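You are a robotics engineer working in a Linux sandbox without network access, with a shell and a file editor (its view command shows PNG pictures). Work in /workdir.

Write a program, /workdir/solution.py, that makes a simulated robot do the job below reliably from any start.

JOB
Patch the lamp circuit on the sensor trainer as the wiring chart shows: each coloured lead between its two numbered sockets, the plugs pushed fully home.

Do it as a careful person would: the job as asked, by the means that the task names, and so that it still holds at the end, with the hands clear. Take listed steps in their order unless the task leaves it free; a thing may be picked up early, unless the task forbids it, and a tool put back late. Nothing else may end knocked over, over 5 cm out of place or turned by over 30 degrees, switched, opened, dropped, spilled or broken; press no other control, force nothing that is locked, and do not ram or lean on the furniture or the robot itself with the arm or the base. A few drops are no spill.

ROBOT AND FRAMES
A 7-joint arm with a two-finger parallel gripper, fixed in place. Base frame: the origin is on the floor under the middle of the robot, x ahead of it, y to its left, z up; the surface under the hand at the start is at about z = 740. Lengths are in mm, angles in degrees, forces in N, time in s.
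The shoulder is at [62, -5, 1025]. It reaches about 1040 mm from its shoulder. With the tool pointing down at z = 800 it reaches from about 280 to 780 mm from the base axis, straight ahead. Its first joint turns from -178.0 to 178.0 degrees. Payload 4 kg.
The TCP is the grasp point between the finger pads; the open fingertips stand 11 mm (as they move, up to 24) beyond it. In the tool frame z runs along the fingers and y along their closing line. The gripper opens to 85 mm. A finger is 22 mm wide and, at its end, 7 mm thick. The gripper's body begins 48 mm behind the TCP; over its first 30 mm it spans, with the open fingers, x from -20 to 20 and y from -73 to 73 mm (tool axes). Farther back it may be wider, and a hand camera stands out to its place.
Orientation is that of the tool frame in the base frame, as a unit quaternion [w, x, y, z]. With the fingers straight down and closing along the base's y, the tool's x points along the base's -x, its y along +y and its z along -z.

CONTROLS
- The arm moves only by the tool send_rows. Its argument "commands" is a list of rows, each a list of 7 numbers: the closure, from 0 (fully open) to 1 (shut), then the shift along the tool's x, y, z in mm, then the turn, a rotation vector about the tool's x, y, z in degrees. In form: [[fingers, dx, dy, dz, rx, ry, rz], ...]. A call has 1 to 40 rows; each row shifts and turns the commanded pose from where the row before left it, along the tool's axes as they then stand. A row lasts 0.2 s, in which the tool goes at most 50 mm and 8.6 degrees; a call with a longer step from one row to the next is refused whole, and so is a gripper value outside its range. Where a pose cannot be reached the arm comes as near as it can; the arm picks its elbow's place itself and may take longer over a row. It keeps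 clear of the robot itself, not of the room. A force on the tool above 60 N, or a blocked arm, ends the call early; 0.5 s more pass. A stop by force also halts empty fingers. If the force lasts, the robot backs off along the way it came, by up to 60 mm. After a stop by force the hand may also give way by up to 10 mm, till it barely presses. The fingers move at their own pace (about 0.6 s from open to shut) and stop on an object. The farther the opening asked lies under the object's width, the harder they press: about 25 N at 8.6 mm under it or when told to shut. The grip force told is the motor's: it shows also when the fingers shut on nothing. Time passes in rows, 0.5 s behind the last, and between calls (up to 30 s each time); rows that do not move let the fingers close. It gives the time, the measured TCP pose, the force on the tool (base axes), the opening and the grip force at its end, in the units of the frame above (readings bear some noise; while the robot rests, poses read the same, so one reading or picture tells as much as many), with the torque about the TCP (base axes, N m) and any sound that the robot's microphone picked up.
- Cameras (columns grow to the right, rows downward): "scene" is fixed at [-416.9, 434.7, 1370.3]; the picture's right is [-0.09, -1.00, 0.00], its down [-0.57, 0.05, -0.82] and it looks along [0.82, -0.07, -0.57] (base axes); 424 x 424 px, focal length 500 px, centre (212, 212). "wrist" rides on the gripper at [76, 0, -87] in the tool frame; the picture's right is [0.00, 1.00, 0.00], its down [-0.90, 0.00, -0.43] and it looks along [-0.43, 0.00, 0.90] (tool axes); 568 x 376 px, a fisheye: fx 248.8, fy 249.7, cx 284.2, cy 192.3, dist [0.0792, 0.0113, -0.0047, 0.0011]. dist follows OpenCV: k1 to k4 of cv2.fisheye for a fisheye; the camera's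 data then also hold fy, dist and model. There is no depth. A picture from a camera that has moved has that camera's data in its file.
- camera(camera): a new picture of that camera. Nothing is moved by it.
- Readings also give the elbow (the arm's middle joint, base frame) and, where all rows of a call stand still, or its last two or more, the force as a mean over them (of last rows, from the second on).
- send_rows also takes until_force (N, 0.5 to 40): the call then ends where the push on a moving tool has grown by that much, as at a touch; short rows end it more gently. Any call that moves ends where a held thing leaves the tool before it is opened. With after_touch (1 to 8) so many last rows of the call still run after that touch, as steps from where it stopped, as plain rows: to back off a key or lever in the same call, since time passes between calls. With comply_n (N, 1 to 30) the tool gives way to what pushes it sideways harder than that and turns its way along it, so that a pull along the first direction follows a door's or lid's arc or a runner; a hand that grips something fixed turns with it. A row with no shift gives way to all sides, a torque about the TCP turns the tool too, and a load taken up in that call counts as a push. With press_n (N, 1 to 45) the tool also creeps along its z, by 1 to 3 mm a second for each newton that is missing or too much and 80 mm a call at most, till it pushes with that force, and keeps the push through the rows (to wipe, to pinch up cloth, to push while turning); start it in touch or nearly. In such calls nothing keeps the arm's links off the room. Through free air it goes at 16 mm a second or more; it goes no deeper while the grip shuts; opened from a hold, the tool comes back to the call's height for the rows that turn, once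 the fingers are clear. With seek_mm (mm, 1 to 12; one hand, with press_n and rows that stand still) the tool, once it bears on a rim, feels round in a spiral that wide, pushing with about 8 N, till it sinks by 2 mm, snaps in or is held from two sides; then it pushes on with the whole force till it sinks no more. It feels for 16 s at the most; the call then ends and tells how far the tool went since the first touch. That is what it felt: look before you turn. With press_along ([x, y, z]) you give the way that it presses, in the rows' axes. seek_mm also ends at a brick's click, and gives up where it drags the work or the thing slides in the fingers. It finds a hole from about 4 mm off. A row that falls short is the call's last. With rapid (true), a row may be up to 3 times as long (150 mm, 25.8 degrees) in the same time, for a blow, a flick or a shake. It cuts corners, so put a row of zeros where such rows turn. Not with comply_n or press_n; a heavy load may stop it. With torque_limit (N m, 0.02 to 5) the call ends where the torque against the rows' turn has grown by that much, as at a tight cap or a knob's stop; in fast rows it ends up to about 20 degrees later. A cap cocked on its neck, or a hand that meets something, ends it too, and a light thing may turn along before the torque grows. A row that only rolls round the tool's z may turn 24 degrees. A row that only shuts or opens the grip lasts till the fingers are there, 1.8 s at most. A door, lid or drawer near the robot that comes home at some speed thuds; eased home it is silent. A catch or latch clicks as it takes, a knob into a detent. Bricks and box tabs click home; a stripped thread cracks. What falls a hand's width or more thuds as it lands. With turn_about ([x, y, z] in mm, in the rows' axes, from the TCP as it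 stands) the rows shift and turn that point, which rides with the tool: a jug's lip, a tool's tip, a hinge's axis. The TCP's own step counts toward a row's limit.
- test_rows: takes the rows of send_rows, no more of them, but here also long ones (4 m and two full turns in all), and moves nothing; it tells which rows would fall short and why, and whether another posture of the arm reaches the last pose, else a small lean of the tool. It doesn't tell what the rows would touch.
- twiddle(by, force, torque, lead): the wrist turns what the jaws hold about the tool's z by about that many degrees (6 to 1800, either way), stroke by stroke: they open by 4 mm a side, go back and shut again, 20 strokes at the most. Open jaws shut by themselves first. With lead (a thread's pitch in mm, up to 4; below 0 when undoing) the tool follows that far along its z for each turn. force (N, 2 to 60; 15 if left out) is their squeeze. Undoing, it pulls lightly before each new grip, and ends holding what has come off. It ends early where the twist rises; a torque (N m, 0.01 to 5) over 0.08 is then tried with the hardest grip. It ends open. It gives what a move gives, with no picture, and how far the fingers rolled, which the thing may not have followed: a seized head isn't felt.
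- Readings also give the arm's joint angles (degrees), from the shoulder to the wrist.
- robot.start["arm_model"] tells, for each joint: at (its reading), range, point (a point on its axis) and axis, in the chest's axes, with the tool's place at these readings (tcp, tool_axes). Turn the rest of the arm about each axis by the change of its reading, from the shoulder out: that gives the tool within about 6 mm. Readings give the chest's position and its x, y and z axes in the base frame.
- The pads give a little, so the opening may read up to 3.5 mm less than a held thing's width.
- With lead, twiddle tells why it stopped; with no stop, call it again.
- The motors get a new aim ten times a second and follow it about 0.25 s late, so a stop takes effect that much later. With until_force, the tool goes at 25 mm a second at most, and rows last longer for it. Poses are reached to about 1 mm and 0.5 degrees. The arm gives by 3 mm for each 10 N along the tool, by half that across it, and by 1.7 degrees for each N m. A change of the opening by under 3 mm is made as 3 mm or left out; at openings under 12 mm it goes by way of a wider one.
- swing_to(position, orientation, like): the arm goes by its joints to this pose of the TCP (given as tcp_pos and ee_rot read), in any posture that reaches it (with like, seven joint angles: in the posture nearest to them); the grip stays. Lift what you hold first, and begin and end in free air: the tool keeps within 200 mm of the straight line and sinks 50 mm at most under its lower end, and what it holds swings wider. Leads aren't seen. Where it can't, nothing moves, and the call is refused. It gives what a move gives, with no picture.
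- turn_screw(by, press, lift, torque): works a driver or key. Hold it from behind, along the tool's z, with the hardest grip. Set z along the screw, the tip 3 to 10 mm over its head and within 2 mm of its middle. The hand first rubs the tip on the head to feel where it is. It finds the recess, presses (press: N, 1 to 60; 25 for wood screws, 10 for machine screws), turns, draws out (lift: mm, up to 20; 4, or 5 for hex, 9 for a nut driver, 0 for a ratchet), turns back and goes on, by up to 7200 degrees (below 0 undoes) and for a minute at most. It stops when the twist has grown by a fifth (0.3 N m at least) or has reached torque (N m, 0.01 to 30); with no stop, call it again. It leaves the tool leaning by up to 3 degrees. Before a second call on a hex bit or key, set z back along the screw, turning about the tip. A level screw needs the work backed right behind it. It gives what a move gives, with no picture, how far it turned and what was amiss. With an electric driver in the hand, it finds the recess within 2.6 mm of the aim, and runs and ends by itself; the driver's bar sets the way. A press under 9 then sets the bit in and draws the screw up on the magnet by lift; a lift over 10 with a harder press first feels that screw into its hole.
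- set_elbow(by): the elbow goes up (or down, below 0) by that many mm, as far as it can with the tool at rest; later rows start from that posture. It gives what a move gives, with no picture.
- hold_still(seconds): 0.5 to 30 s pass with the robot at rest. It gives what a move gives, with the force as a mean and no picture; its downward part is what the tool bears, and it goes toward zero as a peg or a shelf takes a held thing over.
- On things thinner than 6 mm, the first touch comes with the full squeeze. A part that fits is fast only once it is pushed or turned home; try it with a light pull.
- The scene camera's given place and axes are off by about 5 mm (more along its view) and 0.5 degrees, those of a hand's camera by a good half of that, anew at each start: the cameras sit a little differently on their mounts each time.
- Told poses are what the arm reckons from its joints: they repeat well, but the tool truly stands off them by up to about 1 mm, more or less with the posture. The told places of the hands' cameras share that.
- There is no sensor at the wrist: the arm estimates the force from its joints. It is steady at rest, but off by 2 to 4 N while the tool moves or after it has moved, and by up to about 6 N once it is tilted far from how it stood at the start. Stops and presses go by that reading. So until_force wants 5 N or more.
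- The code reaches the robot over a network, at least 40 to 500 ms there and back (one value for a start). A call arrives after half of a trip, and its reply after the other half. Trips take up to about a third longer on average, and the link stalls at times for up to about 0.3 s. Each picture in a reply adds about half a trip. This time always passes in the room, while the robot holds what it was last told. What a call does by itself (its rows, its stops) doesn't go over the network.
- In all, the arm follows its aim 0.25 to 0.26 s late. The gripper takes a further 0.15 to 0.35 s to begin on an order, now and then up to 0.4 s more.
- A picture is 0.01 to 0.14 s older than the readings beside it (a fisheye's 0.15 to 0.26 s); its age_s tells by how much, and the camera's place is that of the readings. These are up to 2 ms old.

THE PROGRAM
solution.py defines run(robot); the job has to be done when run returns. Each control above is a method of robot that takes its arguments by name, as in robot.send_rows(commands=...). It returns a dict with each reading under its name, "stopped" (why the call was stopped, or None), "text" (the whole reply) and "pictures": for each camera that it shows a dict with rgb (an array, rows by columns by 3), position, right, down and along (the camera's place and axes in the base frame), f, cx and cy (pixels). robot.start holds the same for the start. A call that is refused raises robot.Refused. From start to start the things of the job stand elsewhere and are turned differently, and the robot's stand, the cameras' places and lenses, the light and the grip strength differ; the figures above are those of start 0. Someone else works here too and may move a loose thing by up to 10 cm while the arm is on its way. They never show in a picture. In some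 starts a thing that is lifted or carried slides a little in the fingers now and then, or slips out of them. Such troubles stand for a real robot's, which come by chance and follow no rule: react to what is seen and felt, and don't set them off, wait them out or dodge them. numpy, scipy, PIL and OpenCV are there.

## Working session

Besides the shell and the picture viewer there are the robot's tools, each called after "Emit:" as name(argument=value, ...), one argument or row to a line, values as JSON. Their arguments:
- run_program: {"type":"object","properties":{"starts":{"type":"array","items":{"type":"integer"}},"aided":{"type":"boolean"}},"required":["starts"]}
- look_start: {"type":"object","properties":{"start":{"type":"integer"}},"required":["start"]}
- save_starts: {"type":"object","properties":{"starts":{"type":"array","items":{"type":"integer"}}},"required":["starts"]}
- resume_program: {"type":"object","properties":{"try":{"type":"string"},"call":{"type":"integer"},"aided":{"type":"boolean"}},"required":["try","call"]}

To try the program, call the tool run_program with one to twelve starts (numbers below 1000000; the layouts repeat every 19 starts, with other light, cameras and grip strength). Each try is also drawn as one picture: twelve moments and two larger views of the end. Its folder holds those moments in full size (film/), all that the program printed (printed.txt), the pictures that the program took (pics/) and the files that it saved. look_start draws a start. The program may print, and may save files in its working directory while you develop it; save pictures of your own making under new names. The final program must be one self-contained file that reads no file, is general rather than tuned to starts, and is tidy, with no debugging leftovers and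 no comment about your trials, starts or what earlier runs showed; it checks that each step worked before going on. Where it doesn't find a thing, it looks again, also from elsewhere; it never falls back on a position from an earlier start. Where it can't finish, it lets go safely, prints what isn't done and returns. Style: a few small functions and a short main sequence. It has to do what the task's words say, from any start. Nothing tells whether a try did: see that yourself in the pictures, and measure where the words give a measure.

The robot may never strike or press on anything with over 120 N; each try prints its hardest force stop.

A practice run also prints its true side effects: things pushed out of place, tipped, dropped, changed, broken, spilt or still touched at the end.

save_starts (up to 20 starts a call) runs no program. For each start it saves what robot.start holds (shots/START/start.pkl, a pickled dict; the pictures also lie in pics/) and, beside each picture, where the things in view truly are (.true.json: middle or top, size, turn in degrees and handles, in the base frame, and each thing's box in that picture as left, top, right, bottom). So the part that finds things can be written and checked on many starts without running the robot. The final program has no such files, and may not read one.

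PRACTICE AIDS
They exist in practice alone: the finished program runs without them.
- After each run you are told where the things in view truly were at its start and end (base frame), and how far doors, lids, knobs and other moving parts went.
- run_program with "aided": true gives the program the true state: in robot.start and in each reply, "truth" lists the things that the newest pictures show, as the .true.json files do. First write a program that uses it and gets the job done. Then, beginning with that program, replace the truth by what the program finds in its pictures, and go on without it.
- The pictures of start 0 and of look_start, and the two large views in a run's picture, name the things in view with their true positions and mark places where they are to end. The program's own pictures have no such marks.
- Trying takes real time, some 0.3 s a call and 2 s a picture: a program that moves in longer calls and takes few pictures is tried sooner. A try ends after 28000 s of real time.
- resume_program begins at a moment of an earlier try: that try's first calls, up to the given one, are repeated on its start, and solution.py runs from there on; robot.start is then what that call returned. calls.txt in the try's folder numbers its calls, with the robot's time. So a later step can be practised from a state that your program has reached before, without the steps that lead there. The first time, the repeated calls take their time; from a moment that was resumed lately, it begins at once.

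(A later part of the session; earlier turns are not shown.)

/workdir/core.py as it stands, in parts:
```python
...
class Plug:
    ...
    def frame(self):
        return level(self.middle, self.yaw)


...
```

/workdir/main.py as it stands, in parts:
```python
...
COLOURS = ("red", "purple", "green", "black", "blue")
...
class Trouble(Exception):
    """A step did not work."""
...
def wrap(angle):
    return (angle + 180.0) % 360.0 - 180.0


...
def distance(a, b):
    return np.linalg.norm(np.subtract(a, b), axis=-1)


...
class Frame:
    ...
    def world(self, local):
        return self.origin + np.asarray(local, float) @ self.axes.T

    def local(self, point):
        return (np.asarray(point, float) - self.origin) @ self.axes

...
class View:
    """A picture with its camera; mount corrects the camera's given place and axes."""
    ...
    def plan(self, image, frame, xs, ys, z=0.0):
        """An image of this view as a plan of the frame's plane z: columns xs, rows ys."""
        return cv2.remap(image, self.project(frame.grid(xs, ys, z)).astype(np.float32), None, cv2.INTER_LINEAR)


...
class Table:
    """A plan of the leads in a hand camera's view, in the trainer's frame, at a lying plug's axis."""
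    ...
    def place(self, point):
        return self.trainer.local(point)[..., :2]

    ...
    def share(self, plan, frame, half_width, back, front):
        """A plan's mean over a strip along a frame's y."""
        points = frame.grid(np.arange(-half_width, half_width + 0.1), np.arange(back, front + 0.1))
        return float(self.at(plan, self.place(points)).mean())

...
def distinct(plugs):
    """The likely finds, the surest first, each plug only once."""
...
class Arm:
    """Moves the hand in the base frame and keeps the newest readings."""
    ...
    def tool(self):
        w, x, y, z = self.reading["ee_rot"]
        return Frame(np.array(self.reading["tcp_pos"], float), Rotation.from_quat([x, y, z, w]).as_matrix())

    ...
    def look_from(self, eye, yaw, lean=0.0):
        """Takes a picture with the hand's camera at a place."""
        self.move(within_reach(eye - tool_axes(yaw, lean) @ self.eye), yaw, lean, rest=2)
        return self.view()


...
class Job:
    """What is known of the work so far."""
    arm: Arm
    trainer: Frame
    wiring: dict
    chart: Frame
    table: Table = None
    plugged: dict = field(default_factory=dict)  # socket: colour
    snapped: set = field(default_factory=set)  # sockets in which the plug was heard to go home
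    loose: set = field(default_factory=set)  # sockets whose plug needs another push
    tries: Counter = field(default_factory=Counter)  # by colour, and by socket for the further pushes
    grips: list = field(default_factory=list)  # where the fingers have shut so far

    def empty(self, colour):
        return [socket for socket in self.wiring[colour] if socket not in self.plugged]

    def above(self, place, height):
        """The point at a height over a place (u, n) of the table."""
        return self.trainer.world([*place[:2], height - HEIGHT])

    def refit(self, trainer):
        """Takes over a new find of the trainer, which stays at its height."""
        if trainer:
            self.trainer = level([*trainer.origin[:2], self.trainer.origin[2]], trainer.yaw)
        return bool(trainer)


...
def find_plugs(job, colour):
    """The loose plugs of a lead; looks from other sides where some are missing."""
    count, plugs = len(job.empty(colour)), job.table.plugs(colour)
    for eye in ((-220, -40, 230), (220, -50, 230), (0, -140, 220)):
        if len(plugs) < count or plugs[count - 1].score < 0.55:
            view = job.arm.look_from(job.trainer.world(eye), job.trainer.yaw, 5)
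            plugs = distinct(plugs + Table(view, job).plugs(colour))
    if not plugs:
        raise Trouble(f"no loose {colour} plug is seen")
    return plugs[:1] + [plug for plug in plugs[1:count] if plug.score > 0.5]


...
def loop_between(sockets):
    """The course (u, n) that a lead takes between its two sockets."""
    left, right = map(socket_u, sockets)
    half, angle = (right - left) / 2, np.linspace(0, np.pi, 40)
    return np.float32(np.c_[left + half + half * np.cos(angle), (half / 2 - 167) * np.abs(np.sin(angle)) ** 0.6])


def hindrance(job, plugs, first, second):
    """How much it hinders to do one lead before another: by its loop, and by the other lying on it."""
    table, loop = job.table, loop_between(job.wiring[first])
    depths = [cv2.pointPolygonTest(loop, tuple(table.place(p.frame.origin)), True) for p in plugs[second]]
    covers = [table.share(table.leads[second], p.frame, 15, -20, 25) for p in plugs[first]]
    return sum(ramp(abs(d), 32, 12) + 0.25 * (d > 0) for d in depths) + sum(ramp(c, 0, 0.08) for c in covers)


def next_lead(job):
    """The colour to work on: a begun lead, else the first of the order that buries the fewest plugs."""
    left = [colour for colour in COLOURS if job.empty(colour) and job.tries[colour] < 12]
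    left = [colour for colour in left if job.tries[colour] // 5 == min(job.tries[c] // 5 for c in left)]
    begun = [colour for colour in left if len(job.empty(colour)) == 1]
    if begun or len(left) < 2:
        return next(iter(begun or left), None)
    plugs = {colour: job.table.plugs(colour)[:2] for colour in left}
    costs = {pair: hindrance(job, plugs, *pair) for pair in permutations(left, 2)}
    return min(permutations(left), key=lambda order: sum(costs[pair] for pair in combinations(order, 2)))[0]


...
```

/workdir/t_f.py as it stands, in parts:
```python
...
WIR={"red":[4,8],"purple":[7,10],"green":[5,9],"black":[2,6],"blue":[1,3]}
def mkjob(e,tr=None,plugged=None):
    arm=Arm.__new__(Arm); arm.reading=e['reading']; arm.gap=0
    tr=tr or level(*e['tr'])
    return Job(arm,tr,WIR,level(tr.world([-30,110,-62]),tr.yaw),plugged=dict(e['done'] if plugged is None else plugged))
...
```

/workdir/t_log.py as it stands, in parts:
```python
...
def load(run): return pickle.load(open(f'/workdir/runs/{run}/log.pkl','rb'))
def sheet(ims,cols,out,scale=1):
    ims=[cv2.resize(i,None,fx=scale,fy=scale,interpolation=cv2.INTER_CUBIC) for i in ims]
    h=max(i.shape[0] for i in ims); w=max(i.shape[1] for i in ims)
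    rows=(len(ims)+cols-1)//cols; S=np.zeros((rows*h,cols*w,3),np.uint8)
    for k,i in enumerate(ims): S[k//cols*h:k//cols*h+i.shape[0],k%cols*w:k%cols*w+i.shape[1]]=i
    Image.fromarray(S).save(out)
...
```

```bash
cd /workdir && sed -n 760,1100p main.py; cat t_f.py; cat t_log.py
```

```text
def grip_site(job, table, plug, cable, clutter):
    """Where the fingers find the most room on a plug or, failing that, on its cable."""
    sites = [(abs(y + GRIP_BACK) / 10, level(plug.frame.world([0, y, 0]), plug.frame.yaw)) for y in range(-16, 13, 2)]
    sites += [(2.5 + step / 15, frame) for step, frame in enumerate(cable[4:-3])]

    def cost(site):
        return (60 * table.share(clutter, site, 12, -13, 13) + 10 * table.share(clutter, site, 18, -13, 13)
                + 200 * table.share(table.solid, site, 22, -13, 13) + 2 * tried_before(job, site))

    sites = [(extra + cost(site), site) for extra, site in sites if has_room(job, site)]
    if not sites:
        raise Trouble(f"the hand has no room at the {plug.colour} plug")
    return min(sites, key=lambda entry: entry[0])[1]


def clear_spot(job, colour):
    """A free place of the table near the hand, within the reach of the lead's plugged end."""
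    table, spots = job.table, lattice(np.arange(-330, 331, 6.0), np.arange(-200, -69, 6.0))
    clearance = table.clearance()
    room = np.minimum(table.at(clearance, spots), table.at(clearance, spots + [0, 22]) + 10)
    costs = distance(spots, table.place(job.arm.tool.origin)) / 60 + 8 * ramp(room, 28, 4)
    for socket in set(job.wiring[colour]) & set(job.plugged):
        costs += np.maximum(distance(spots, [socket_u(socket), -STICK_OUT]) - SLACK + 30, 0) / 8
    return spots[costs.argmin()]


# --------------------------------------------------------------------- acting

def shut_on_plug(job, z):
    """Shuts the fingers on a plug whose axis is at the height z; gives its depth along the tool."""
    job.arm.grip(0)
    if not job.arm.holds_plug:
        raise Trouble(f"the fingers shut on {job.arm.opening} mm, not on a plug")
    return job.arm.tool.origin[2] - z


def lift_clear(job):
    """Raises the hand over the loops and brings it in front of the plugged sockets."""
    u, n, _ = job.trainer.local(job.arm.tool.origin)
    job.arm.creep(job.above((u, n), 100))
    if n > -40:
        job.arm.creep(job.above((u, -70), 100))


def set_down(job, colour):
    """Lays the held plug on a free spot."""
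    lift_clear(job)
    job.arm.creep(job.above(clear_spot(job, colour), 100), job.trainer.yaw)
    job.arm.lower(job.above((0, 0), FINGERTIP + 1.5)[2])


def grip_afresh(job, colour, hold):
    """Lets the held plug fall flat between the fingers on a free spot and grips it at the right place."""
    arm = job.arm
    set_down(job, colour)
    arm.grip(NARROW_GAP - 2)
    place = job.trainer.local(arm.tool.world([hold[0] - GRIP_BACK, 0, 0]))
    with suppress(Trouble):
        arm.move(job.above(place, FINGERTIP + 1), stride=2, guard=6)
    return np.array([GRIP_BACK, 0, shut_on_plug(job, job.above(place, HALF_W)[2])])


def draw_cable(job, site, length):
    """Draws a plug out into the open by its cable."""
    arm = job.arm
    arm.lower(site.origin[2] - HALF_W + FINGERTIP - 3)
    arm.move(arm.tool.origin + 0.5 * UP)
    arm.grip(0)
    arm.creep(arm.tool.origin - length * heading(site.yaw) + 4 * UP)
    release(job)


def take(job, rough):
    """Looks closely at a plug and grips it. Gives its middle in the tool's frame and whether it lay
    free, or None if the plug had first to be drawn into the open."""
    arm = job.arm
    arm.gap = NARROW_GAP
    table = Table(arm.look_from(rough.frame.world([0, 20, 195]), rough.frame.yaw), job)
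    plug = next((p for p in table.plugs(rough.colour) if distance(p.frame.origin, rough.frame.origin) < 22), None)
    if not plug:
        raise Trouble(f"the {rough.colour} plug is not where it was seen")
    cable = table.cable(plug)
    clutter = table.clutter(plug, cable)
    site = grip_site(job, table, plug, cable, clutter)
    job.grips.append(site.origin)
    arm.move(site.origin + 112 * UP, site.yaw)
    if distance(site.origin, plug.frame.origin) > 20:
        return draw_cable(job, site, min(distance(site.origin, plug.frame.origin), 70))
    arm.lower(site.origin[2] - HALF_W + FINGERTIP + 1)
    hold = np.array([arm.tool.local(plug.frame.origin)[0], 0, shut_on_plug(job, plug.frame.origin[2])])
    crossings = [y for y in range(-24, 34, 2) if table.share(clutter, plug.frame, 11, y - 2, y + 2) > 0.08]
    ahead = [y for y in crossings if y > -hold[0]]
    if ahead:
        arm.creep(arm.tool.origin - (HALF_L + PIN + 8 - min(ahead)) * heading(site.yaw) + UP)
    return hold, min(crossings, default=np.inf) > HALF_L + 2 and abs(hold[0] - GRIP_BACK) < 4.5


def lay_far_end(job, socket, spot):
    """Lifts the whole lead by the held plug and lets its other end down on a spot."""
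    arm, side = job.arm, np.sign(spot[0] - socket_u(socket))
    yaw = job.trainer.yaw + 60 * side
    arm.creep(within_reach(job.above((job.trainer.local(arm.tool.origin)[0], -100), HANG + 55)), job.trainer.yaw)
    for height in (HANG + 55, HANG - 60):
        arm.creep(within_reach(job.above(spot + [-40 * side, 25], height)), yaw)


def hand_for(job, hold, socket, offset):
    """Where the hand has to be for the held plug's tip to stand at an offset (u, n, z) from a socket."""
    tip = job.trainer.world(np.array([socket_u(socket), 0, SOCKET_Z]) + offset)
    return tip - tool_axes(job.trainer.yaw) @ (hold + [HALF_L + PIN, 0, 0])


def line_up(job, colour, socket, hold):
    """Brings the held plug in front of its socket; gives how it is then seen to sit in the hand."""
    arm = job.arm
    arm.creep(hand_for(job, hold, socket, [0, -25, 50]), job.trainer.yaw)
    former = job.trainer
    found = job.refit(locate_trainer(arm.view(), former))
    if distance(job.trainer.origin, former.origin) > 5:
        arm.creep(hand_for(job, hold, socket, [0, -25, 50]), job.trainer.yaw)
    arm.move(hand_for(job, hold, socket, [0, -20, 0]), job.trainer.yaw, stride=15, rest=2, guard=GUARD)
    view = arm.view()
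    if not (job.refit(fit_trainer(view, job.trainer)) or found):
        raise Trouble("the trainer is not where it was seen")
    if not arm.holds_plug:
        raise Trouble(f"the {colour} plug has slipped out of the fingers")
    return plug_in_hand(view, arm.tool, colour, hold[2])


def pin_depth(job, hold):
    return job.trainer.local(job.arm.tool.world(hold + [HALF_L + PIN, 0, 0]))[1]


def feel_into(job, socket, hold):
    """Pushes the pin into the socket, too lightly to shift the trainer; tries all round if it is blocked."""
    arm = job.arm
    for u, z in ((0, 0), (0, 2.5), (0, -2.5), (2.5, 0), (-2.5, 0), (0, 5), (0, -5)):
        aim = hand_for(job, hold, socket, [u, -3, z])
        for _ in range(2):
            if distance(arm.tool.origin, aim) > 0.6:
                arm.move(aim, job.trainer.yaw, stride=8, rest=1)
        pushed = 0.0
        while pushed < 16 and (arm.push < 10.5 or not pushed):
            step = np.clip((12.5 - arm.push) / STIFFNESS, 1, 5)
            arm.advance(step)
            pushed += step
            if pin_depth(job, hold) > 4.5:
                return True
        arm.advance(-pushed)
    return False


def push_home(job, socket, hold):
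    """Pushes a plug that is in its socket until it snaps home, then lets go."""
    arm = job.arm
    step = PIN + 4 - pin_depth(job, hold) - arm.push / STIFFNESS
    with suppress(Trouble):
        for _ in range(7):
            arm.advance(step)
            if "snap" in arm.reading["text"]:
                job.snapped.add(socket)
            if socket in job.snapped or arm.push > 26 or pin_depth(job, hold) > PIN + 3:
                break
            step = 2.0
        arm.advance(-arm.push / STIFFNESS)
    release(job)


def release(job):
    """Opens the fingers and raises them clear of the work."""
    arm = job.arm
    arm.grip(NARROW_GAP)
    arm.move(arm.tool.origin + max(job.above((0, 0), 120)[2] - arm.tool.origin[2], 0) * UP, stride=20)


def push_again(job, socket):
    """Takes hold of a plug that sits loose in its socket and pushes it home."""
    arm, hold = job.arm, np.array([GRIP_BACK, 0, FINGERTIP - HALF_W + 1])
    job.tries[socket] += 1
    job.snapped.discard(socket)
    arm.gap = NARROW_GAP
    place = hand_for(job, hold, socket, [0, PIN - 5, 0])
    arm.move(place + 75 * UP, job.trainer.yaw)
    arm.lower(place[2])
    hold[2] = shut_on_plug(job, place[2] - hold[2])
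    push_home(job, socket, hold)


def plug_in(job, colour):
    """Brings one loose plug of a lead into its socket, or at least out into the open."""
    plugs, empty = find_plugs(job, colour), job.empty(colour)
    plug, socket, spot = first_move(job, plugs) if len(empty) == 2 else (plugs[0], empty[0], None)
    taken = take(job, plug)
    if not taken:
        return
    hold, lay_free = taken
    if not lay_free:
        hold = grip_afresh(job, colour, hold)
    lift_clear(job)
    if spot is not None:
        lay_far_end(job, socket, spot)
    for attempt in range(3):
        if attempt:
            job.arm.creep(hand_for(job, hold, socket, [0, -25, 0]))
            hold = grip_afresh(job, colour, hold)
            lift_clear(job)
        expected, hold = hold, line_up(job, colour, socket, hold)
        play = 2.5 if lay_free and not attempt else 7.0
        if abs(hold[0] - expected[0]) < play and hold[0] > -1 and feel_into(job, socket, hold):
            job.plugged[socket] = colour
            return push_home(job, socket, hold)
    raise Trouble(f"the {colour} plug does not go into socket {socket}")


def let_go(job, colour):
    """After a step that failed: puts down what the hand holds and raises the hand."""
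    with suppress(Trouble):
        if colour and job.arm.holds_plug:
            set_down(job, colour)
    with suppress(Trouble):
        if job.arm.gap == 0 and job.arm.opening > 2:
            job.arm.lower(job.above((0, 0), FINGERTIP + 4)[2])
    with suppress(Trouble):
        release(job)


def work(job):
    """Surveys and takes the next step, until nothing is left that can be done."""
    for _ in range(45):
        colour = None
        try:
            survey(job)
            loose = [socket for socket in job.loose if job.tries[socket] < 3]
            if loose:
                push_again(job, loose[0])
                continue
            colour = next_lead(job)
            if not colour:
                return
            job.tries[colour] += 1
            plug_in(job, colour)
        except Trouble as trouble:
            print("Starting this step again:", trouble)
            let_go(job, colour)


def run(robot):
    arm, job = Arm(robot), None
    for _ in range(3):
        try:
            job = job or begin(arm)
        except Trouble as trouble:
            print("Looking again:", trouble)
    if not job:
        print("Not done: no lead is plugged in.")
        return
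    work(job)
    for colour, sockets in job.wiring.items():
        for socket in sockets:
            if socket not in job.plugged or socket in job.loose:
                print(f"Not done: no {colour} plug is fully home in socket {socket}.")
from t_log import *
import main as M, types, time
from main import *
WIR={"red":[4,8],"purple":[7,10],"green":[5,9],"black":[2,6],"blue":[1,3]}
def mkjob(e,tr=None,plugged=None):
    arm=Arm.__new__(Arm); arm.reading=e['reading']; arm.gap=0
    tr=tr or level(*e['tr'])
    return Job(arm,tr,WIR,level(tr.world([-30,110,-62]),tr.yaw),plugged=dict(e['done'] if plugged is None else plugged))
def draw_site(v,job,table,plug,S=.4):
    cable=table.cable(plug); cl=table.clutter(plug,cable)
    try: site=grip_site(job,table,plug,cable,cl)
    except Trouble: site=None
    xs,ys=np.arange(-55,55,S),np.arange(50,-110,-S)
    im=v.plan(v.rgb,plug.frame,xs,ys).copy()
    c=table.at(cl,table.place(plug.frame.grid(xs,ys)))
    im=(im*(1-.5*c[...,None])+.5*c[...,None]*np.array([0,255,255])).astype(np.uint8)
    px=lambda P:np.int32(((plug.frame.local(P)[...,:2]-[xs[0],ys[0]])/[S,-S]).round())
    cv2.polylines(im,[px(plug.frame.world([[-5.5,-15,0],[5.5,-15,0],[5.5,15,0],[0,15,0],[0,31,0],[0,15,0],[-5.5,15,0]]))],True,(255,255,255),1)
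    for f in cable: cv2.circle(im,tuple(map(int,px(f.origin))),1,(255,255,255),-1)
    if site:
        for s in (-1,1): cv2.polylines(im,[px(site.world([[9*s,-11,0],[16*s,-11,0],[16*s,11,0],[9*s,11,0]]))],True,(255,255,0),1)
    cr=[y for y in range(-24, 34, 2) if table.share(cl, plug.frame, 11, y - 2, y + 2) > 0.08]
    return lab(im,'%.2f %s'%(plug.score,(min(cr),max(cr)) if cr else ''))
if __name__=='__main__':
    ims=[]
    for r in ('004_start9','004_start2','004_start5'):
        L=load(r)
        if r[-1]=='5': L=L[:9]
        for i,e in enumerate(L):
            if e['kind']=='survey':
                v=View(e['pic'],e['mount']); job=mkjob(e); t=time.time(); job.table=Table(v,job); c=next_lead(job)
                if c:
                    P=job.table.plugs(c); out=''
                    if len(job.empty(c))==2:
                        p,s,spot=first_move(job,P[:2]); out=(job.table.place(p.frame.origin).round(),s,spot)
                    print(r[4:],i,c,[(job.table.place(p.frame.origin).round().tolist(),round(p.score,2)) for p in P],out,round(time.time()-t,1))
            if e['kind']=='hover':
                v=View(e['pic'],e['mount']); job=mkjob(e); table=Table(v,job)
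                p=min(table.plugs(e['colour']),key=lambda p:distance(p.frame.origin[:2],v.eye[:2]))
                ims.append(draw_site(v,job,table,p,.6))
    sheet(ims,8,'v/s.png')
import pickle,sys,numpy as np,cv2
from PIL import Image
def load(run): return pickle.load(open(f'/workdir/runs/{run}/log.pkl','rb'))
def sheet(ims,cols,out,scale=1):
    ims=[cv2.resize(i,None,fx=scale,fy=scale,interpolation=cv2.INTER_CUBIC) for i in ims]
    h=max(i.shape[0] for i in ims); w=max(i.shape[1] for i in ims)
    rows=(len(ims)+cols-1)//cols; S=np.zeros((rows*h,cols*w,3),np.uint8)
    for k,i in enumerate(ims): S[k//cols*h:k//cols*h+i.shape[0],k%cols*w:k%cols*w+i.shape[1]]=i
    Image.fromarray(S).save(out)
def lab(im,t):
    im=np.ascontiguousarray(im).copy(); cv2.putText(im,t,(4,14),cv2.FONT_HERSHEY_SIMPLEX,.5,(0,0,0),3); cv2.putText(im,t,(4,14),cv2.FONT_HERSHEY_SIMPLEX,.5,(255,255,0),1); return im
if __name__=='__main__':
    L=load(sys.argv[1])
    if len(sys.argv)==2: print([(i,e['kind']) for i,e in enumerate(L)])
    else: sheet([lab(L[int(i)]['pic']['rgb'],f"{i} {L[int(i)]['kind']}") for i in sys.argv[4:]],int(sys.argv[2]),'v/s.png',float(sys.argv[3]))
```

```bash
cd /workdir && cat > t_g.py <<'E'
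from t_f import *
ims=[]
for r in ('004_start9','004_start2','004_start5'):
    L=load(r); e=[e for e in L if e['kind']=='survey'][0]
    v=View(e['pic'],e['mount']); job=mkjob(e); job.table=Table(v,job)
    plugs={c:job.table.plugs(c)[:2] for c in COLOURS}
    print(r,{c:[(job.table.place(p.frame.origin).round().tolist(),round(p.score,2)) for p in plugs[c]] for c in COLOURS})
    for a in COLOURS: print('%7s'%a,['%.2f'%hindrance(job,plugs,a,b) if a!=b else '    ' for b in COLOURS])
    xs,ys=np.arange(-380,380,1.),np.arange(60,-300,-1.)
    im=v.plan(v.rgb,job.trainer,xs,ys,Table.Z).copy()
    for c in COLOURS: cv2.polylines(im,[np.int32((loop_between(WIR[c])-[xs[0],ys[0]])*[1,-1])],False,{'red':(255,0,0),'purple':(200,0,255),'green':(0,255,0),'black':(0,0,0),'blue':(0,0,255)}[c],1)
    ims.append(im)
sheet(ims,1,'v/s.png')
E
python3 t_g.py
```

```text
004_start9 {'red': [([22.0, -135.0], 0.91), ([81.0, -123.0], 0.81)], 'purple': [([-237.0, -89.0], 0.73), ([-296.0, -88.0], 0.71)], 'green': [([183.0, -78.0], 0.7), ([128.0, -101.0], 0.7)], 'black': [([-140.0, -145.0], 0.65), ([-200.0, -141.0], 0.65)], 'blue': [([-16.0, -102.0], 0.76), ([-75.0, -103.0], 0.68)]}
    red ['    ', '0.00', '0.00', '0.01', '1.08']
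 purple ['1.61', '    ', '1.13', '0.46', '0.00']
  green ['2.23', '0.00', '    ', '0.07', '0.91']
  black ['0.00', '0.00', '0.00', '    ', '1.97']
   blue ['0.00', '0.13', '0.00', '1.27', '    ']
004_start2 {'red': [([36.0, -100.0], 0.93), ([92.0, -78.0], 0.8)], 'purple': [([-286.0, 43.0], 0.73), ([-237.0, 18.0], 0.49)], 'green': [([145.0, -143.0], 0.71), ([198.0, -117.0], 0.68)], 'black': [([-156.0, -107.0], 0.69), ([-205.0, -141.0], 0.67)], 'blue': [([-1.0, -90.0], 0.86), ([-60.0, -98.0], 0.75)]}
    red ['    ', '0.00', '0.00', '0.01', '0.95']
 purple ['0.73', '    ', '0.81', '0.42', '0.00']
  green ['1.02', '0.00', '    ', '0.17', '1.25']
  black ['0.11', '0.00', '0.00', '    ', '1.52']
   blue ['0.01', '0.14', '0.00', '1.53', '    ']
004_start5 {'red': [([3.0, -121.0], 0.92), ([63.0, -118.0], 0.87)], 'purple': [([-308.0, -90.0], 0.67), ([-262.0, -123.0], 0.65)], 'green': [([170.0, -96.0], 0.69), ([114.0, -109.0], 0.69)], 'black': [([-139.0, -81.0], 0.71), ([-196.0, -99.0], 0.71)], 'blue': [([-103.0, -152.0], 0.77), ([-54.0, -114.0], 0.75)]}
    red ['    ', '0.00', '0.00', '0.02', '0.52']
 purple ['1.30', '    ', '1.37', '0.14', '0.00']
  green ['2.25', '0.00', '    ', '0.03', '0.00']
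  black ['0.86', '0.00', '0.00', '    ', '1.08']
   blue ['0.05', '0.24', '0.00', '1.74', '    ']
```

View /workdir/v/s.png

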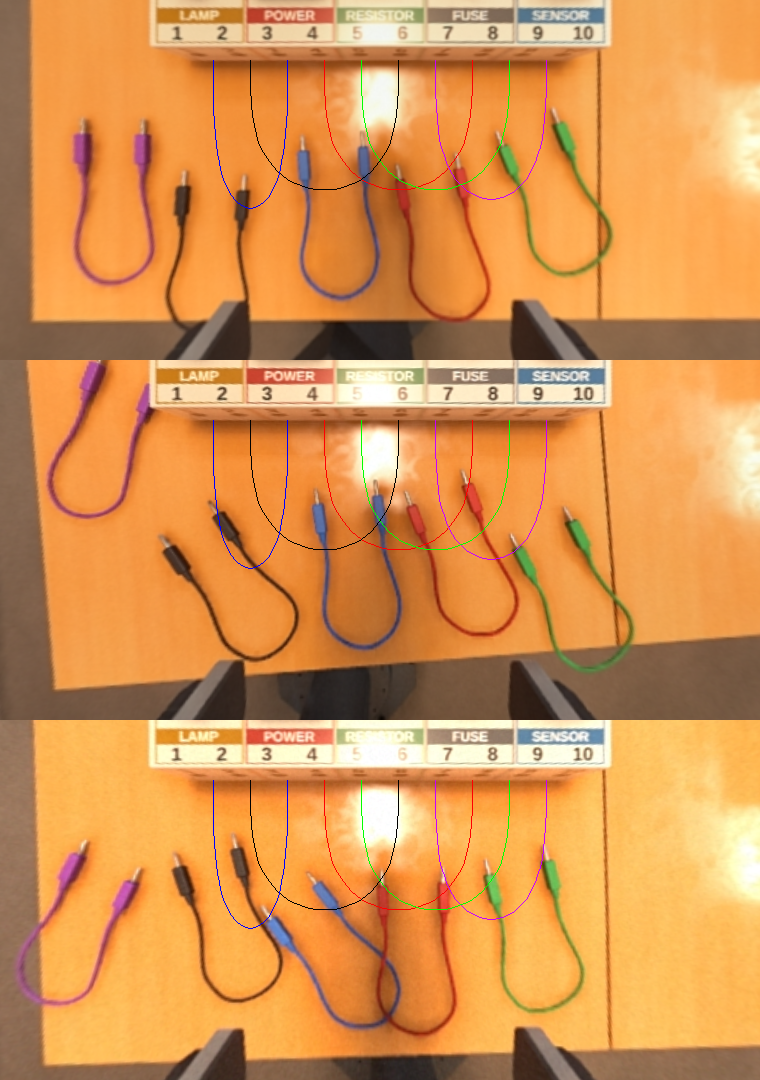

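```bash
cd /workdir && python3 - <<'E'
s=open('main.py').read()
s=s.replace("return (60 * table.share(clutter, site, 12, -13, 13)","return (150 * table.share(clutter, site, 12, -13, 13)")
s=s.replace("""    grips: list = field(default_factory=list)  # where the fingers have shut so far
""","""    grips: list = field(default_factory=list)  # where the fingers have shut so far
    mirages: list = field(default_factory=list)  # where a closer look showed no plug
""")
s=s.replace("""    count, plugs = len(job.empty(colour)), job.table.plugs(colour)
    for eye in ((-220, -40, 230), (220, -50, 230), (0, -140, 220)):
        if len(plugs) < count or plugs[count - 1].score < 0.55:
            view = job.arm.look_from(job.trainer.world(eye), job.trainer.yaw, 5)
            plugs = distinct(plugs + Table(view, job).plugs(colour))
    if not plugs:
""","""    count, plugs = len(job.empty(colour)), []
    for eye in (None, (-220, -40, 230), (220, -50, 230), (0, -140, 220)):
        table = Table(job.arm.look_from(job.trainer.world(eye), job.trainer.yaw, 5), job) if eye else job.table
        plugs = [plug for plug in distinct(plugs + table.plugs(colour))
                 if plug.score > 0.7 or all(distance(plug.frame.origin, place) > 10 for place in job.mirages)]
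        if len(plugs) >= count and plugs[count - 1].score > 0.57:
            break
    if not plugs:
""")
s=s.replace("""    if not plug:
        raise Trouble(f"the {rough.colour} plug is not where it was seen")
""","""    if not plug or plug.score < 0.5:
        job.mirages.append(rough.frame.origin)
        raise Trouble(f"the {rough.colour} plug is not where it was seen")
""")
s=s.replace("plugs = {colour: job.table.plugs(colour)[:2] for colour in left}","plugs = {colour: [plug for plug in job.table.plugs(colour)[:2] if plug.score > 0.45] for colour in left}")
s=s.replace("""            job.plugged[socket] = colour
            return push_home""","""            job.plugged[socket], job.mirages = colour, []
            return push_home""")
open('main.py','w').write(s)
E
cat > dev.py <<'E'


# ================= development tracer (not part of the final program) =================
import pickle as _pk, traceback as _tb, time as _time
_LOG, _TR, _S = [], [], {"job": None, "arm": None, "stack": []}
def _t():
    return _S["arm"].reading["time"] if _S["arm"] else 0
def _say(*a):
    _TR.append("%6.1f " % _t() + "  " * len(_S["stack"]) + " ".join(str(x) for x in a))
def _fmt(x):
    job = _S["job"]
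    if isinstance(x, Plug):
        l = job.trainer.local(x.frame.origin); return "%s(%.0f,%.0f,%.0f° %.2f)" % (x.colour, l[0], l[1], wrap(x.frame.yaw - job.trainer.yaw), x.score)
    if isinstance(x, Frame):
        if job is None: return "F(%s %.1f)" % (x.origin.round(1), x.yaw)
        l = job.trainer.local(x.origin); return "F(%.1f,%.1f,%.0f°)" % (l[0], l[1], wrap(x.yaw - job.trainer.yaw))
    if isinstance(x, np.ndarray): return str(x.round(1).tolist()) if x.size < 8 else "."
    if isinstance(x, (list, tuple)): return "[" + ",".join(map(_fmt, x)) + "]" if len(x) < 7 else "."
    if isinstance(x, (float, np.floating)): return "%.2f" % x
    if isinstance(x, (str, int, bool, np.bool_, np.integer, type(None))): return str(x)
    return "."
def _wrap(name, quiet=False):
    f = globals()[name]
    def g(*a, **k):
        for x in a:
            if isinstance(x, Job): _S["job"] = x
        args = " ".join(s for s in map(_fmt, a) if s != ".")
        if not quiet: _say(name, args)
        _S["stack"].append(name)
        try: r = f(*a, **k)
        except Trouble as e:
            _S["stack"].pop()
            if not getattr(e, "said", 0): _say("!!", name, e); e.said = 1
            raise
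        _S["stack"].pop()
        if r is not None or quiet: _say(name, args if quiet else "", "->", _fmt(r))
        if name == "survey":
            j = _S["job"]; _say("   trainer", j.trainer.origin.round(1), "%.2f" % j.trainer.yaw, "plugged", sorted(j.plugged), "unsnapped", sorted(set(j.plugged) - j.snapped), "loose", j.loose)
        if name == "begin": _say(r.wiring, r.arm.mount.round(2), r.trainer.origin.round(1), "%.2f" % r.trainer.yaw, r.trainer.local(r.chart.origin).round())
        return r
    globals()[name] = g
for _n in _LOUD.split():
    if _n in globals(): _wrap(_n)
for _n in _QUIET.split():
    if _n in globals(): _wrap(_n, True)
_view, _send, _init = Arm.view, Arm.send, Arm.__init__
def _dinit(self, robot):
    _init(self, robot); _S["arm"] = self
def _dview(self):
    v = _view(self); j = _S["job"]
    _LOG.append(dict(kind=(_S["stack"] or ["?"])[-1], pic=v.picture, mount=self.mount.copy(), reading={k: x for k, x in self.reading.items() if k != "pictures"},
                     tr=j and (j.trainer.origin.copy(), j.trainer.yaw), chart=j and (j.chart.origin, j.chart.yaw), done=j and dict(j.plugged)))
    _say("pic", len(_LOG) - 1)
    return v
def _dsend(self, steps, rest=0, guard=None, **k):
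    try: _send(self, steps, rest, guard, **k)
    finally:
        j, r = _S["job"], self.reading
        heard = r["text"][r["text"].find("heard"):][:30].split("\n")[0] if "heard" in r["text"] else ""
        if j and (r["stopped"] or heard or _VERBOSE & set(_S["stack"][-1:])):
            _say(".", j.trainer.local(self.tool.origin).round(1), "F", (np.array(r["contact_force"]) @ j.trainer.axes).round(1), "gap", r["finger_gap"], str(r["stopped"] or "")[:40], heard)
Arm.view, Arm.send, Arm.__init__ = _dview, _dsend, _dinit
_run = run
def run(robot):
    try: _run(robot)
    except Exception: print(_tb.format_exc()[-700:]); _say(_tb.format_exc())
    finally:
        j = _S["job"]
        if j: print("END t=%.0f plugged=%d unsnapped=%s tries=%s" % (_t(), len(j.plugged), sorted(set(j.plugged) - j.snapped), dict(j.tries)))
        open("trace.txt", "w").write("\n".join(_TR) + "\n"); _pk.dump(_LOG, open("log.pkl", "wb"))
E
cat > mk.sh <<'E'
#!/bin/sh
cd /workdir
{ cat main.py; cat <<'X'
_LOUD = "begin calibrate survey set_down grip_afresh draw_cable take lay_far_end line_up feel_into push_home push_again plug_in let_go"
_QUIET = "spot_trainer find_plugs next_lead first_move grip_site clear_spot shut_on_plug plug_in_hand"
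_VERBOSE = {"feel_into", "push_home"}
X
cat dev.py; } > solution.py
python3 -c "import solution"
E
chmod +x mk.sh && ./mk.sh && python3 t_f.py | cut -c1-170 | head -12; grep -n "Refused\|stopped" core.py exp2.py | head
```

```text
start9 3 blue [([-16.0, -102.0], 0.76), ([-75.0, -103.0], 0.68)] (array([ -75., -103.]), 1, None) 2.1
start9 7 black [([-119.0, -50.0], 0.68), ([39.0, -272.0], 0.42)]  0.5
start9 9 black [([-139.0, -46.0], 0.55), ([39.0, -271.0], 0.39)]  0.5
start9 12 black [([-127.0, -63.0], 0.54), ([-76.0, -143.0], 0.39), ([41.0, -271.0], 0.38), ([-34.0, -275.0], 0.37)]  0.8
start9 15 black [([-135.0, -43.0], 0.48), ([-40.0, -273.0], 0.41), ([38.0, -271.0], 0.41), ([-140.0, -106.0], 0.39), ([-136.0, -132.0], 0.37)]  0.5
start9 19 red [([74.0, -113.0], 0.84), ([-77.0, -132.0], 0.55), ([-66.0, -96.0], 0.44), ([-59.0, -67.0], 0.41)]  0.7
start9 22 black [([-136.0, -42.0], 0.5), ([-138.0, -97.0], 0.4), ([39.0, -271.0], 0.38)]  0.6
start9 25 green [([143.0, -88.0], 0.71), ([-10.0, -138.0], 0.38)]  0.6
start9 29 black [([-139.0, -44.0], 0.5), ([-140.0, -105.0], 0.38), ([40.0, -275.0], 0.38), ([-137.0, -134.0], 0.37)]  1.1
start9 32 purple [([-137.0, -131.0], 0.79), ([45.0, -133.0], 0.51), ([-100.0, -138.0], 0.5), ([12.0, -160.0], 0.44), ([58.0, -56.0], 0.41), ([-19.0, -166.0], 0.4), ([58.0
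start9 35 black [([-148.0, -20.0], 0.44), ([31.0, -268.0], 0.4), ([-125.0, -78.0], 0.39)]  0.8
start2 3 blue [([-1.0, -90.0], 0.86), ([-60.0, -98.0], 0.75)] (array([-60., -98.]), 1, None) 2.2
core.py:373:        """Runs rows of shift and turn; False if they were stopped."""
core.py:377:            if self.reading["stopped"]:
```

View /workdir/v/s.png

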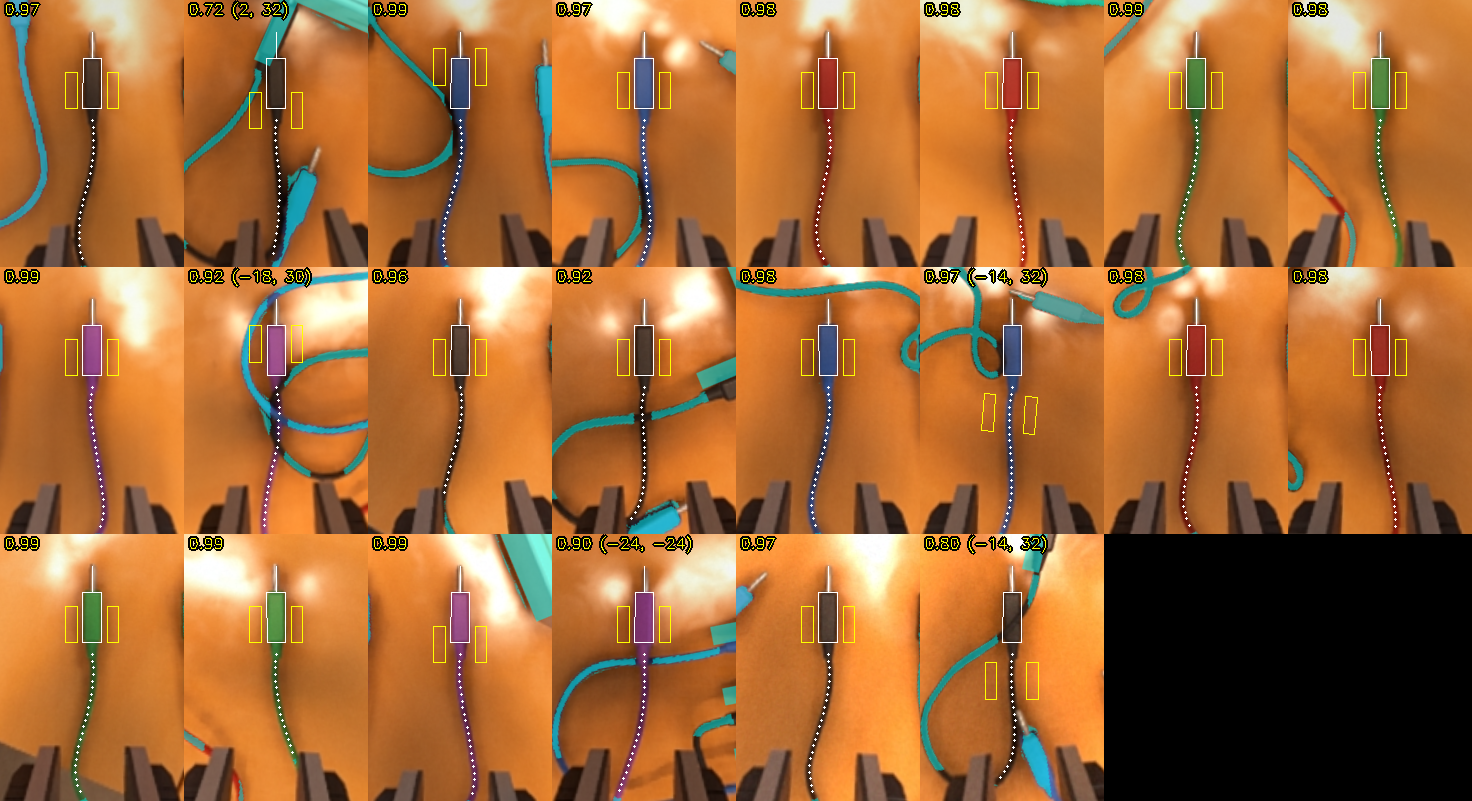

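Emit:
run_program(
  starts=[19,21,24,28,23,26],
)

```text
start 19: the program ran to its end; ended at 971 s after 528 calls; force stops 0; side effects: none; picture: runs/005_start19/film.png
truly, at the start (base frame, mm): red patch lead middle [274.0, 185.0, 744.0]; red plug middle [314.0, 272.0, 745.0], turned -40.0 degrees; red plug middle [350.0, 234.0, 745.0], turned -39.0 degrees; purple patch lead middle [89.0, 414.0, 743.0]; purple plug middle [100.0, 508.0, 745.0], turned -24.0 degrees; purple plug middle [154.0, 483.0, 745.0], turned -25.0 degrees; green patch lead middle [332.0, 136.0, 743.0]; green plug middle [397.0, 203.0, 745.0], turned -62.0 degrees; green plug middle [425.0, 150.0, 745.0], turned -62.0 degrees; black patch lead middle [144.0, 288.0, 742.0]; black plug middle [204.0, 360.0, 745.0], turned -58.0 degrees; black plug middle [235.0, 309.0, 746.0], turned -58.0 degrees; blue patch lead middle [263.0, 307.0, 743.0]; blue plug middle [309.0, 373.0, 745.0], turned -34.0 degrees; blue plug middle [359.0, 340.0, 745.0], turned -34.0 degrees; sensor trainer middle [378.0, 461.0, 779.0], turned -47.0 degrees
truly, at the end (base frame, mm): red patch lead middle [302.0, 361.0, 755.0]; red plug middle [309.0, 471.0, 772.0], turned -45.0 degrees; red plug middle [413.0, 365.0, 772.0], turned -46.0 degrees; purple patch lead middle [367.0, 291.0, 755.0]; purple plug middle [387.0, 392.0, 772.0], turned -45.0 degrees; purple plug middle [465.0, 313.0, 772.0], turned -46.0 degrees; green patch lead middle [325.0, 339.0, 759.0]; green plug middle [335.0, 444.0, 772.0], turned -45.0 degrees; green plug middle [439.0, 339.0, 772.0], turned -45.0 degrees; black patch lead middle [251.0, 412.0, 760.0]; black plug middle [257.0, 523.0, 772.0],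 turned -45.0 degrees; black plug middle [361.0, 418.0, 772.0], turned -46.0 degrees; blue patch lead middle [182.0, 487.0, 759.0]; blue plug middle [231.0, 550.0, 772.0], turned -46.0 degrees; blue plug middle [283.0, 497.0, 772.0], turned -46.0 degrees; sensor trainer middle [385.0, 468.0, 779.0], turned -45.0 degrees
Starting this step again: the black plug does not go into socket 6
Starting this step again: the fingers shut on 2.4 mm, not on a plug
Starting this step again: the fingers shut on 15.3 mm, not on a plug
Starting this step again: the fingers shut on 15.3 mm, not on a plug
Starting this step again: the fingers shut on 15.3 mm, not on a plug
Starting this step again: the fingers shut on 15.5 mm, not on a plug
Starting this step again: the fingers shut on 15.3 mm, not on a plug
Starting this step again: the fingers shut on 15.5 mm, not on a plug
END t=971 plugged=10 unsnapped=[] tries={'blue': 2, 'red': 2, 'purple': 2, 'black': 3, 'green': 10, 9: 1}

start 21: the program ran to its end; ended at 437 s after 227 calls; force stops 0; side effects: none; picture: runs/005_start21/film.png
truly, at the start (base frame, mm): red patch lead middle [508.0, 160.0, 743.0]; red plug middle [524.0, 253.0, 745.0], turned -29.0 degrees; red plug middle [577.0, 224.0, 745.0], turned -29.0 degrees; purple patch lead middle [349.0, 532.0, 743.0]; purple plug middle [424.0, 589.0, 745.0], turned -71.0 degrees; purple plug middle [444.0, 532.0, 745.0], turned -71.0 degrees; green patch lead middle [556.0, 50.0, 743.0]; green plug middle [562.0, 144.0, 745.0], turned -23.0 degrees; green plug middle [618.0, 121.0, 745.0], turned -23.0 degrees; black patch lead middle [343.0, 315.0, 743.0]; black plug middle [337.0, 409.0, 745.0], turned -15.0 degrees; black plug middle [395.0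, 394.0, 745.0], turned -15.0 degrees; blue patch lead middle [426.0, 240.0, 743.0]; blue plug middle [463.0, 327.0, 745.0], turned -41.0 degrees; blue plug middle [508.0, 287.0, 745.0], turned -41.0 degrees; sensor trainer middle [606.0, 368.0, 779.0], turned -50.0 degrees
truly, at the end (base frame, mm): red patch lead middle [515.0, 268.0, 757.0]; red plug middle [530.0, 377.0, 772.0], turned -49.0 degrees; red plug middle [626.0, 264.0, 772.0], turned -50.0 degrees; purple patch lead middle [572.0, 195.0, 758.0]; purple plug middle [602.0, 292.0, 772.0], turned -49.0 degrees; purple plug middle [674.0, 208.0, 772.0], turned -49.0 degrees; green patch lead middle [539.0, 239.0, 758.0]; green plug middle [554.0, 348.0, 772.0], turned -49.0 degrees; green plug middle [650.0, 236.0, 772.0], turned -50.0 degrees; black patch lead middle [461.0, 360.0, 766.0]; black plug middle [482.0, 433.0, 772.0], turned -49.0 degrees; black plug middle [578.0, 320.0, 772.0], turned -50.0 degrees; blue patch lead middle [421.0, 368.0, 763.0]; blue plug middle [458.0, 461.0, 772.0], turned -49.0 degrees; blue plug middle [506.0, 405.0, 772.0], turned -49.0 degrees; sensor trainer middle [606.0, 368.0, 779.0], turned -50.0 degrees
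END t=436 plugged=10 unsnapped=[] tries={'black': 2, 'blue': 2, 'red': 2, 'green': 2, 'purple': 2}

start 24: the program ran to its end; ended at 1141 s after 573 calls; force stops 0; side effects: none; picture: runs/005_start24/film.png
truly, at the start (base frame, mm): red patch lead middle [330.0, 341.0, 744.0]; red plug middle [371.0, 427.0, 746.0], turned -44.0 degrees; red plug middle [415.0, 385.0, 745.0], turned -45.0 degrees; purple patch lead middle [104.0, 619.0, 743.0]; purple plug middle [182.0, 673.0, 745.0], turned -74.0 degrees; purple plug middle [199.0, 615.0, 745.0], turned -74.0 degrees; green patch lead middle [431.0, 264.0, 743.0]; green plug middle [454.0, 355.0, 745.0], turned -33.0 degrees; green plug middle [504.0, 323.0, 745.0], turned -33.0 degrees; black patch lead middle [229.0, 494.0, 743.0]; black plug middle [247.0, 585.0, 745.0], turned -28.0 degrees; black plug middle [300.0, 557.0, 745.0], turned -32.0 degrees; blue patch lead middle [290.0, 389.0, 743.0]; blue plug middle [276.0, 481.0, 745.0], turned -11.0 degrees; blue plug middle [333.0, 473.0, 745.0], turned -9.0 degrees; sensor trainer middle [483.0, 537.0, 779.0], turned -47.0 degrees
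truly, at the end (base frame, mm): red patch lead middle [409.0, 379.0, 756.0]; red plug middle [390.0, 487.0, 772.0], turned -32.0 degrees; red plug middle [516.0, 409.0, 772.0], turned -32.0 degrees; purple patch lead middle [493.0, 337.0, 767.0]; purple plug middle [578.0, 369.0, 772.0], turned -32.0 degrees; purple plug middle [485.0, 428.0, 772.0], turned -32.0 degrees; green patch lead middle [440.0, 357.0, 764.0]; green plug middle [422.0, 468.0, 772.0], turned -32.0 degrees; green plug middle [547.0, 389.0, 772.0], turned -32.0 degrees; black patch lead middle [338.0, 422.0, 769.0]; black plug middle [327.0, 526.0, 772.0], turned -32.0 degrees; black plug middle [453.0, 448.0, 772.0], turned -32.0 degrees; blue patch lead middle [235.0, 434.0, 758.0]; blue plug middle [296.0, 546.0, 772.0], turned -32.0 degrees; blue plug middle [258.0, 377.0, 745.0], turned -56.0 degrees; sensor trainer middle [465.0, 502.0, 779.0], turned -32.0 degrees
Starting this step again: the purple plug does not go into socket 10
Starting this step again: a move was stopped: stopped in row 5: the force on the tool changed by as much as was asked; the commanded pose now lies on the row's line, as far along as the tool got
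Starting this step again: the fingers shut on 15.2 mm, not on a plug
Starting this step again: the fingers shut on 15.2 mm, not on a plug
Starting this step again: the fingers shut on 15.2 mm, not on a plug
Starting this step again: the fingers shut on 15.2 mm, not on a plug
Starting this step again: the fingers shut on 15.2 mm, not on a plug
Starting this step again: no blue plug is seen pin first in the fingers
Starting this step again: the blue plug does not go into socket 3
Starting this step again: no blue plug is seen pin first in the fingers
Not done: no blue plug is fully home in socket 3.
END t=1141 plugged=9 unsnapped=[] tries={'red': 2, 'black': 2, 'green': 2, 'purple': 3, 'blue': 12}

start 28: the program ran to its end; ended at 538 s after 268 calls; force stops 0; side effects: none; picture: runs/005_start28/film.png
truly, at the start (base frame, mm): red patch lead middle [308.0, 189.0, 743.0]; red plug middle [333.0, 280.0, 745.0], turned -34.0 degrees; red plug middle [383.0, 246.0, 745.0], turned -34.0 degrees; purple patch lead middle [97.0, 455.0, 743.0]; purple plug middle [141.0, 539.0, 745.0], turned -46.0 degrees; purple plug middle [183.0, 496.0, 745.0], turned -46.0 degrees; green patch lead middle [424.0, 136.0, 743.0]; green plug middle [431.0, 230.0, 745.0], turned -23.0 degrees; green plug middle [487.0, 206.0, 745.0], turned -23.0 degrees; black patch lead middle [126.0, 350.0, 743.0]; black plug middle [174.0, 431.0, 745.0], turned -49.0 degrees; black plug middle [213.0, 385.0, 745.0], turned -50.0 degrees; blue patch lead middle [247.0, 283.0, 743.0]; blue plug middle [284.0, 370.0, 745.0], turned -41.0 degrees; blue plug middle [330.0, 330.0, 745.0], turned -41.0 degrees; sensor trainer middle [439.0, 416.0, 779.0], turned -45.0 degrees
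truly, at the end (base frame, mm): red patch lead middle [356.0, 309.0, 756.0]; red plug middle [363.0, 419.0, 772.0], turned -45.0 degrees; red plug middle [467.0, 314.0, 772.0], turned -45.0 degrees; purple patch lead middle [434.0, 243.0, 763.0]; purple plug middle [520.0, 261.0, 772.0], turned -45.0 degrees; purple plug middle [441.0, 340.0, 772.0], turned -45.0 degrees; green patch lead middle [383.0, 281.0, 760.0]; green plug middle [389.0, 392.0, 772.0], turned -45.0 degrees; green plug middle [493.0, 287.0, 772.0], turned -45.0 degrees; black patch lead middle [305.0, 372.0, 780.0]; black plug middle [415.0, 366.0, 772.0], turned -45.0 degrees; black plug middle [311.0, 471.0, 772.0], turned 135.0 degrees; blue patch lead middle [248.0, 409.0, 760.0]; blue plug middle [285.0, 497.0, 772.0], turned -45.0 degrees; blue plug middle [337.0, 445.0, 772.0], turned -45.0 degrees; sensor trainer middle [439.0, 416.0, 779.0], turned -45.0 degrees
END t=538 plugged=10 unsnapped=[] tries={'blue': 2, 'red': 2, 'black': 3, 'green': 2, 'purple': 2}

start 23: the program ran to its end; ended at 963 s after 509 calls; force stops 0; side effects: none; picture: runs/005_start23/film.png
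truly, at the start (base frame, mm): red patch lead middle [385.0, 253.0, 743.0]; red plug middle [408.0, 348.0, 745.0], turned -34.0 degrees; red plug middle [452.0, 312.0, 746.0], turned -25.0 degrees; purple patch lead middle [189.0, 526.0, 743.0]; purple plug middle [203.0, 619.0, 745.0], turned -27.0 degrees; purple plug middle [256.0, 592.0, 745.0], turned -27.0 degrees; green patch lead middle [460.0, 225.0, 744.0]; green plug middle [507.0, 303.0, 745.0], turned -50.0 degrees; green plug middle [549.0, 262.0, 745.0], turned -48.0 degrees; black patch lead middle [240.0, 340.0, 742.0]; black plug middle [272.0, 429.0, 745.0], turned -38.0 degrees; black plug middle [320.0, 391.0, 745.0], turned -38.0 degrees; blue patch lead middle [292.0, 416.0, 749.0]; blue plug middle [326.0, 504.0, 745.0], turned -40.0 degrees; blue plug middle [372.0, 465.0, 745.0], turned -40.0 degrees
truly, at the end (base frame, mm): red patch lead middle [393.0, 407.0, 761.0]; red plug middle [372.0, 506.0, 772.0], turned -27.0 degrees; red plug middle [503.0, 438.0, 772.0], turned -27.0 degrees; purple patch lead middle [477.0, 358.0, 766.0]; purple plug middle [569.0, 404.0, 772.0], turned 164.0 degrees; purple plug middle [471.0, 455.0, 772.0], turned -27.0 degrees; green patch lead middle [449.0, 410.0, 769.0]; green plug middle [405.0, 490.0, 772.0], turned -27.0 degrees; green plug middle [536.0, 421.0, 772.0], turned -37.0 degrees; black patch lead middle [331.0, 435.0, 757.0]; black plug middle [306.0, 541.0, 772.0], turned -27.0 degrees; black plug middle [437.0, 473.0, 772.0], turned -28.0 degrees; blue patch lead middle [276.0, 461.0, 755.0]; blue plug middle [274.0, 558.0, 772.0], turned -27.0 degrees; blue plug middle [339.0, 524.0, 772.0], turned -27.0 degrees; sensor trainer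 middle [445.0, 527.0, 779.0], turned -27.0 degrees
Starting this step again: a move was stopped: stopped in row 3: the force on the tool changed by as much as was asked; the commanded pose now lies on the row's line, as far along as the tool got
Starting this step again: a place is out of reach
Starting this step again: the fingers shut on 0.0 mm, not on a plug
Starting this step again: the black plug does not go into socket 6
Starting this step again: the fingers shut on 14.8 mm, not on a plug
Starting this step again: the green plug does not go into socket 9
END t=963 plugged=10 unsnapped=[] tries={'red': 2, 8: 1, 'purple': 3, 'blue': 3, 'black': 6, 'green': 3, 9: 1}

start 26: the program ran to its end; ended at 746 s after 375 calls; force stops 0; side effects: none; picture: runs/005_start26/film.png
truly, at the start (base frame, mm): red patch lead middle [454.0, 136.0, 743.0]; red plug middle [476.0, 228.0, 745.0], turned -32.0 degrees; red plug middle [527.0, 196.0, 745.0], turned -32.0 degrees; purple patch lead middle [215.0, 386.0, 743.0]; purple plug middle [269.0, 463.0, 745.0], turned -53.0 degrees; purple plug middle [305.0, 416.0, 745.0], turned -53.0 degrees; green patch lead middle [468.0, 50.0, 744.0]; green plug middle [527.0, 123.0, 746.0], turned -55.0 degrees; green plug middle [556.0, 78.0, 745.0], turned -54.0 degrees; black patch lead middle [298.0, 300.0, 743.0]; black plug middle [350.0, 378.0, 745.0], turned -52.0 degrees; black plug middle [387.0, 331.0, 745.0], turned -52.0 degrees; blue patch lead middle [379.0, 235.0, 743.0]; blue plug middle [422.0, 319.0, 745.0], turned -45.0 degrees; blue plug middle [464.0, 276.0, 745.0], turned -45.0 degrees; sensor trainer middle [528.0, 360.0, 779.0], turned -41.0 degrees
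truly, at the end (base frame, mm): red patch lead middle [455.0, 246.0, 757.0]; red plug middle [453.0, 356.0, 772.0], turned -40.0 degrees; red plug middle [565.0, 260.0, 772.0], turned -41.0 degrees; purple patch lead middle [523.0, 183.0, 758.0]; purple plug middle [537.0, 284.0, 772.0], turned -40.0 degrees; purple plug middle [621.0, 212.0, 772.0], turned -41.0 degrees; green patch lead middle [483.0, 222.0, 757.0]; green plug middle [481.0, 332.0, 772.0], turned -40.0 degrees; green plug middle [593.0, 236.0, 772.0], turned -41.0 degrees; black patch lead middle [393.0, 300.0, 756.0]; black plug middle [396.0, 405.0, 772.0], turned -40.0 degrees; black plug middle [509.0, 308.0, 772.0], turned -41.0 degrees; blue patch lead middle [383.0, 310.0, 750.0]; blue plug middle [368.0, 429.0, 772.0], turned -40.0 degrees; blue plug middle [509.0, 293.0, 745.0], turned -78.0 degrees; sensor trainer middle [528.0, 360.0, 779.0], turned -41.0 degrees
Starting this step again: the blue plug is not where it was seen
Starting this step again: the blue plug is not where it was seen
Starting this step again: the fingers shut on 6.4 mm, not on a plug
Starting this step again: the fingers shut on 5.2 mm, not on a plug
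Starting this step again: the blue plug is not where it was seen
Starting this step again: the fingers shut on 6.4 mm, not on a plug
Starting this step again: the fingers shut on 6.4 mm, not on a plug
Starting this step again: the fingers shut on 6.0 mm, not on a plug
Starting this step again: the fingers shut on 5.2 mm, not on a plug
Starting this step again: the fingers shut on 4.0 mm, not on a plug
Starting this step again: the fingers shut on 5.2 mm, not on a plug
Not done: no blue plug is fully home in socket 3.
END t=745 plugged=9 unsnapped=[] tries={'black': 2, 'blue': 12, 'red': 2, 'green': 2, 'purple': 2}
```

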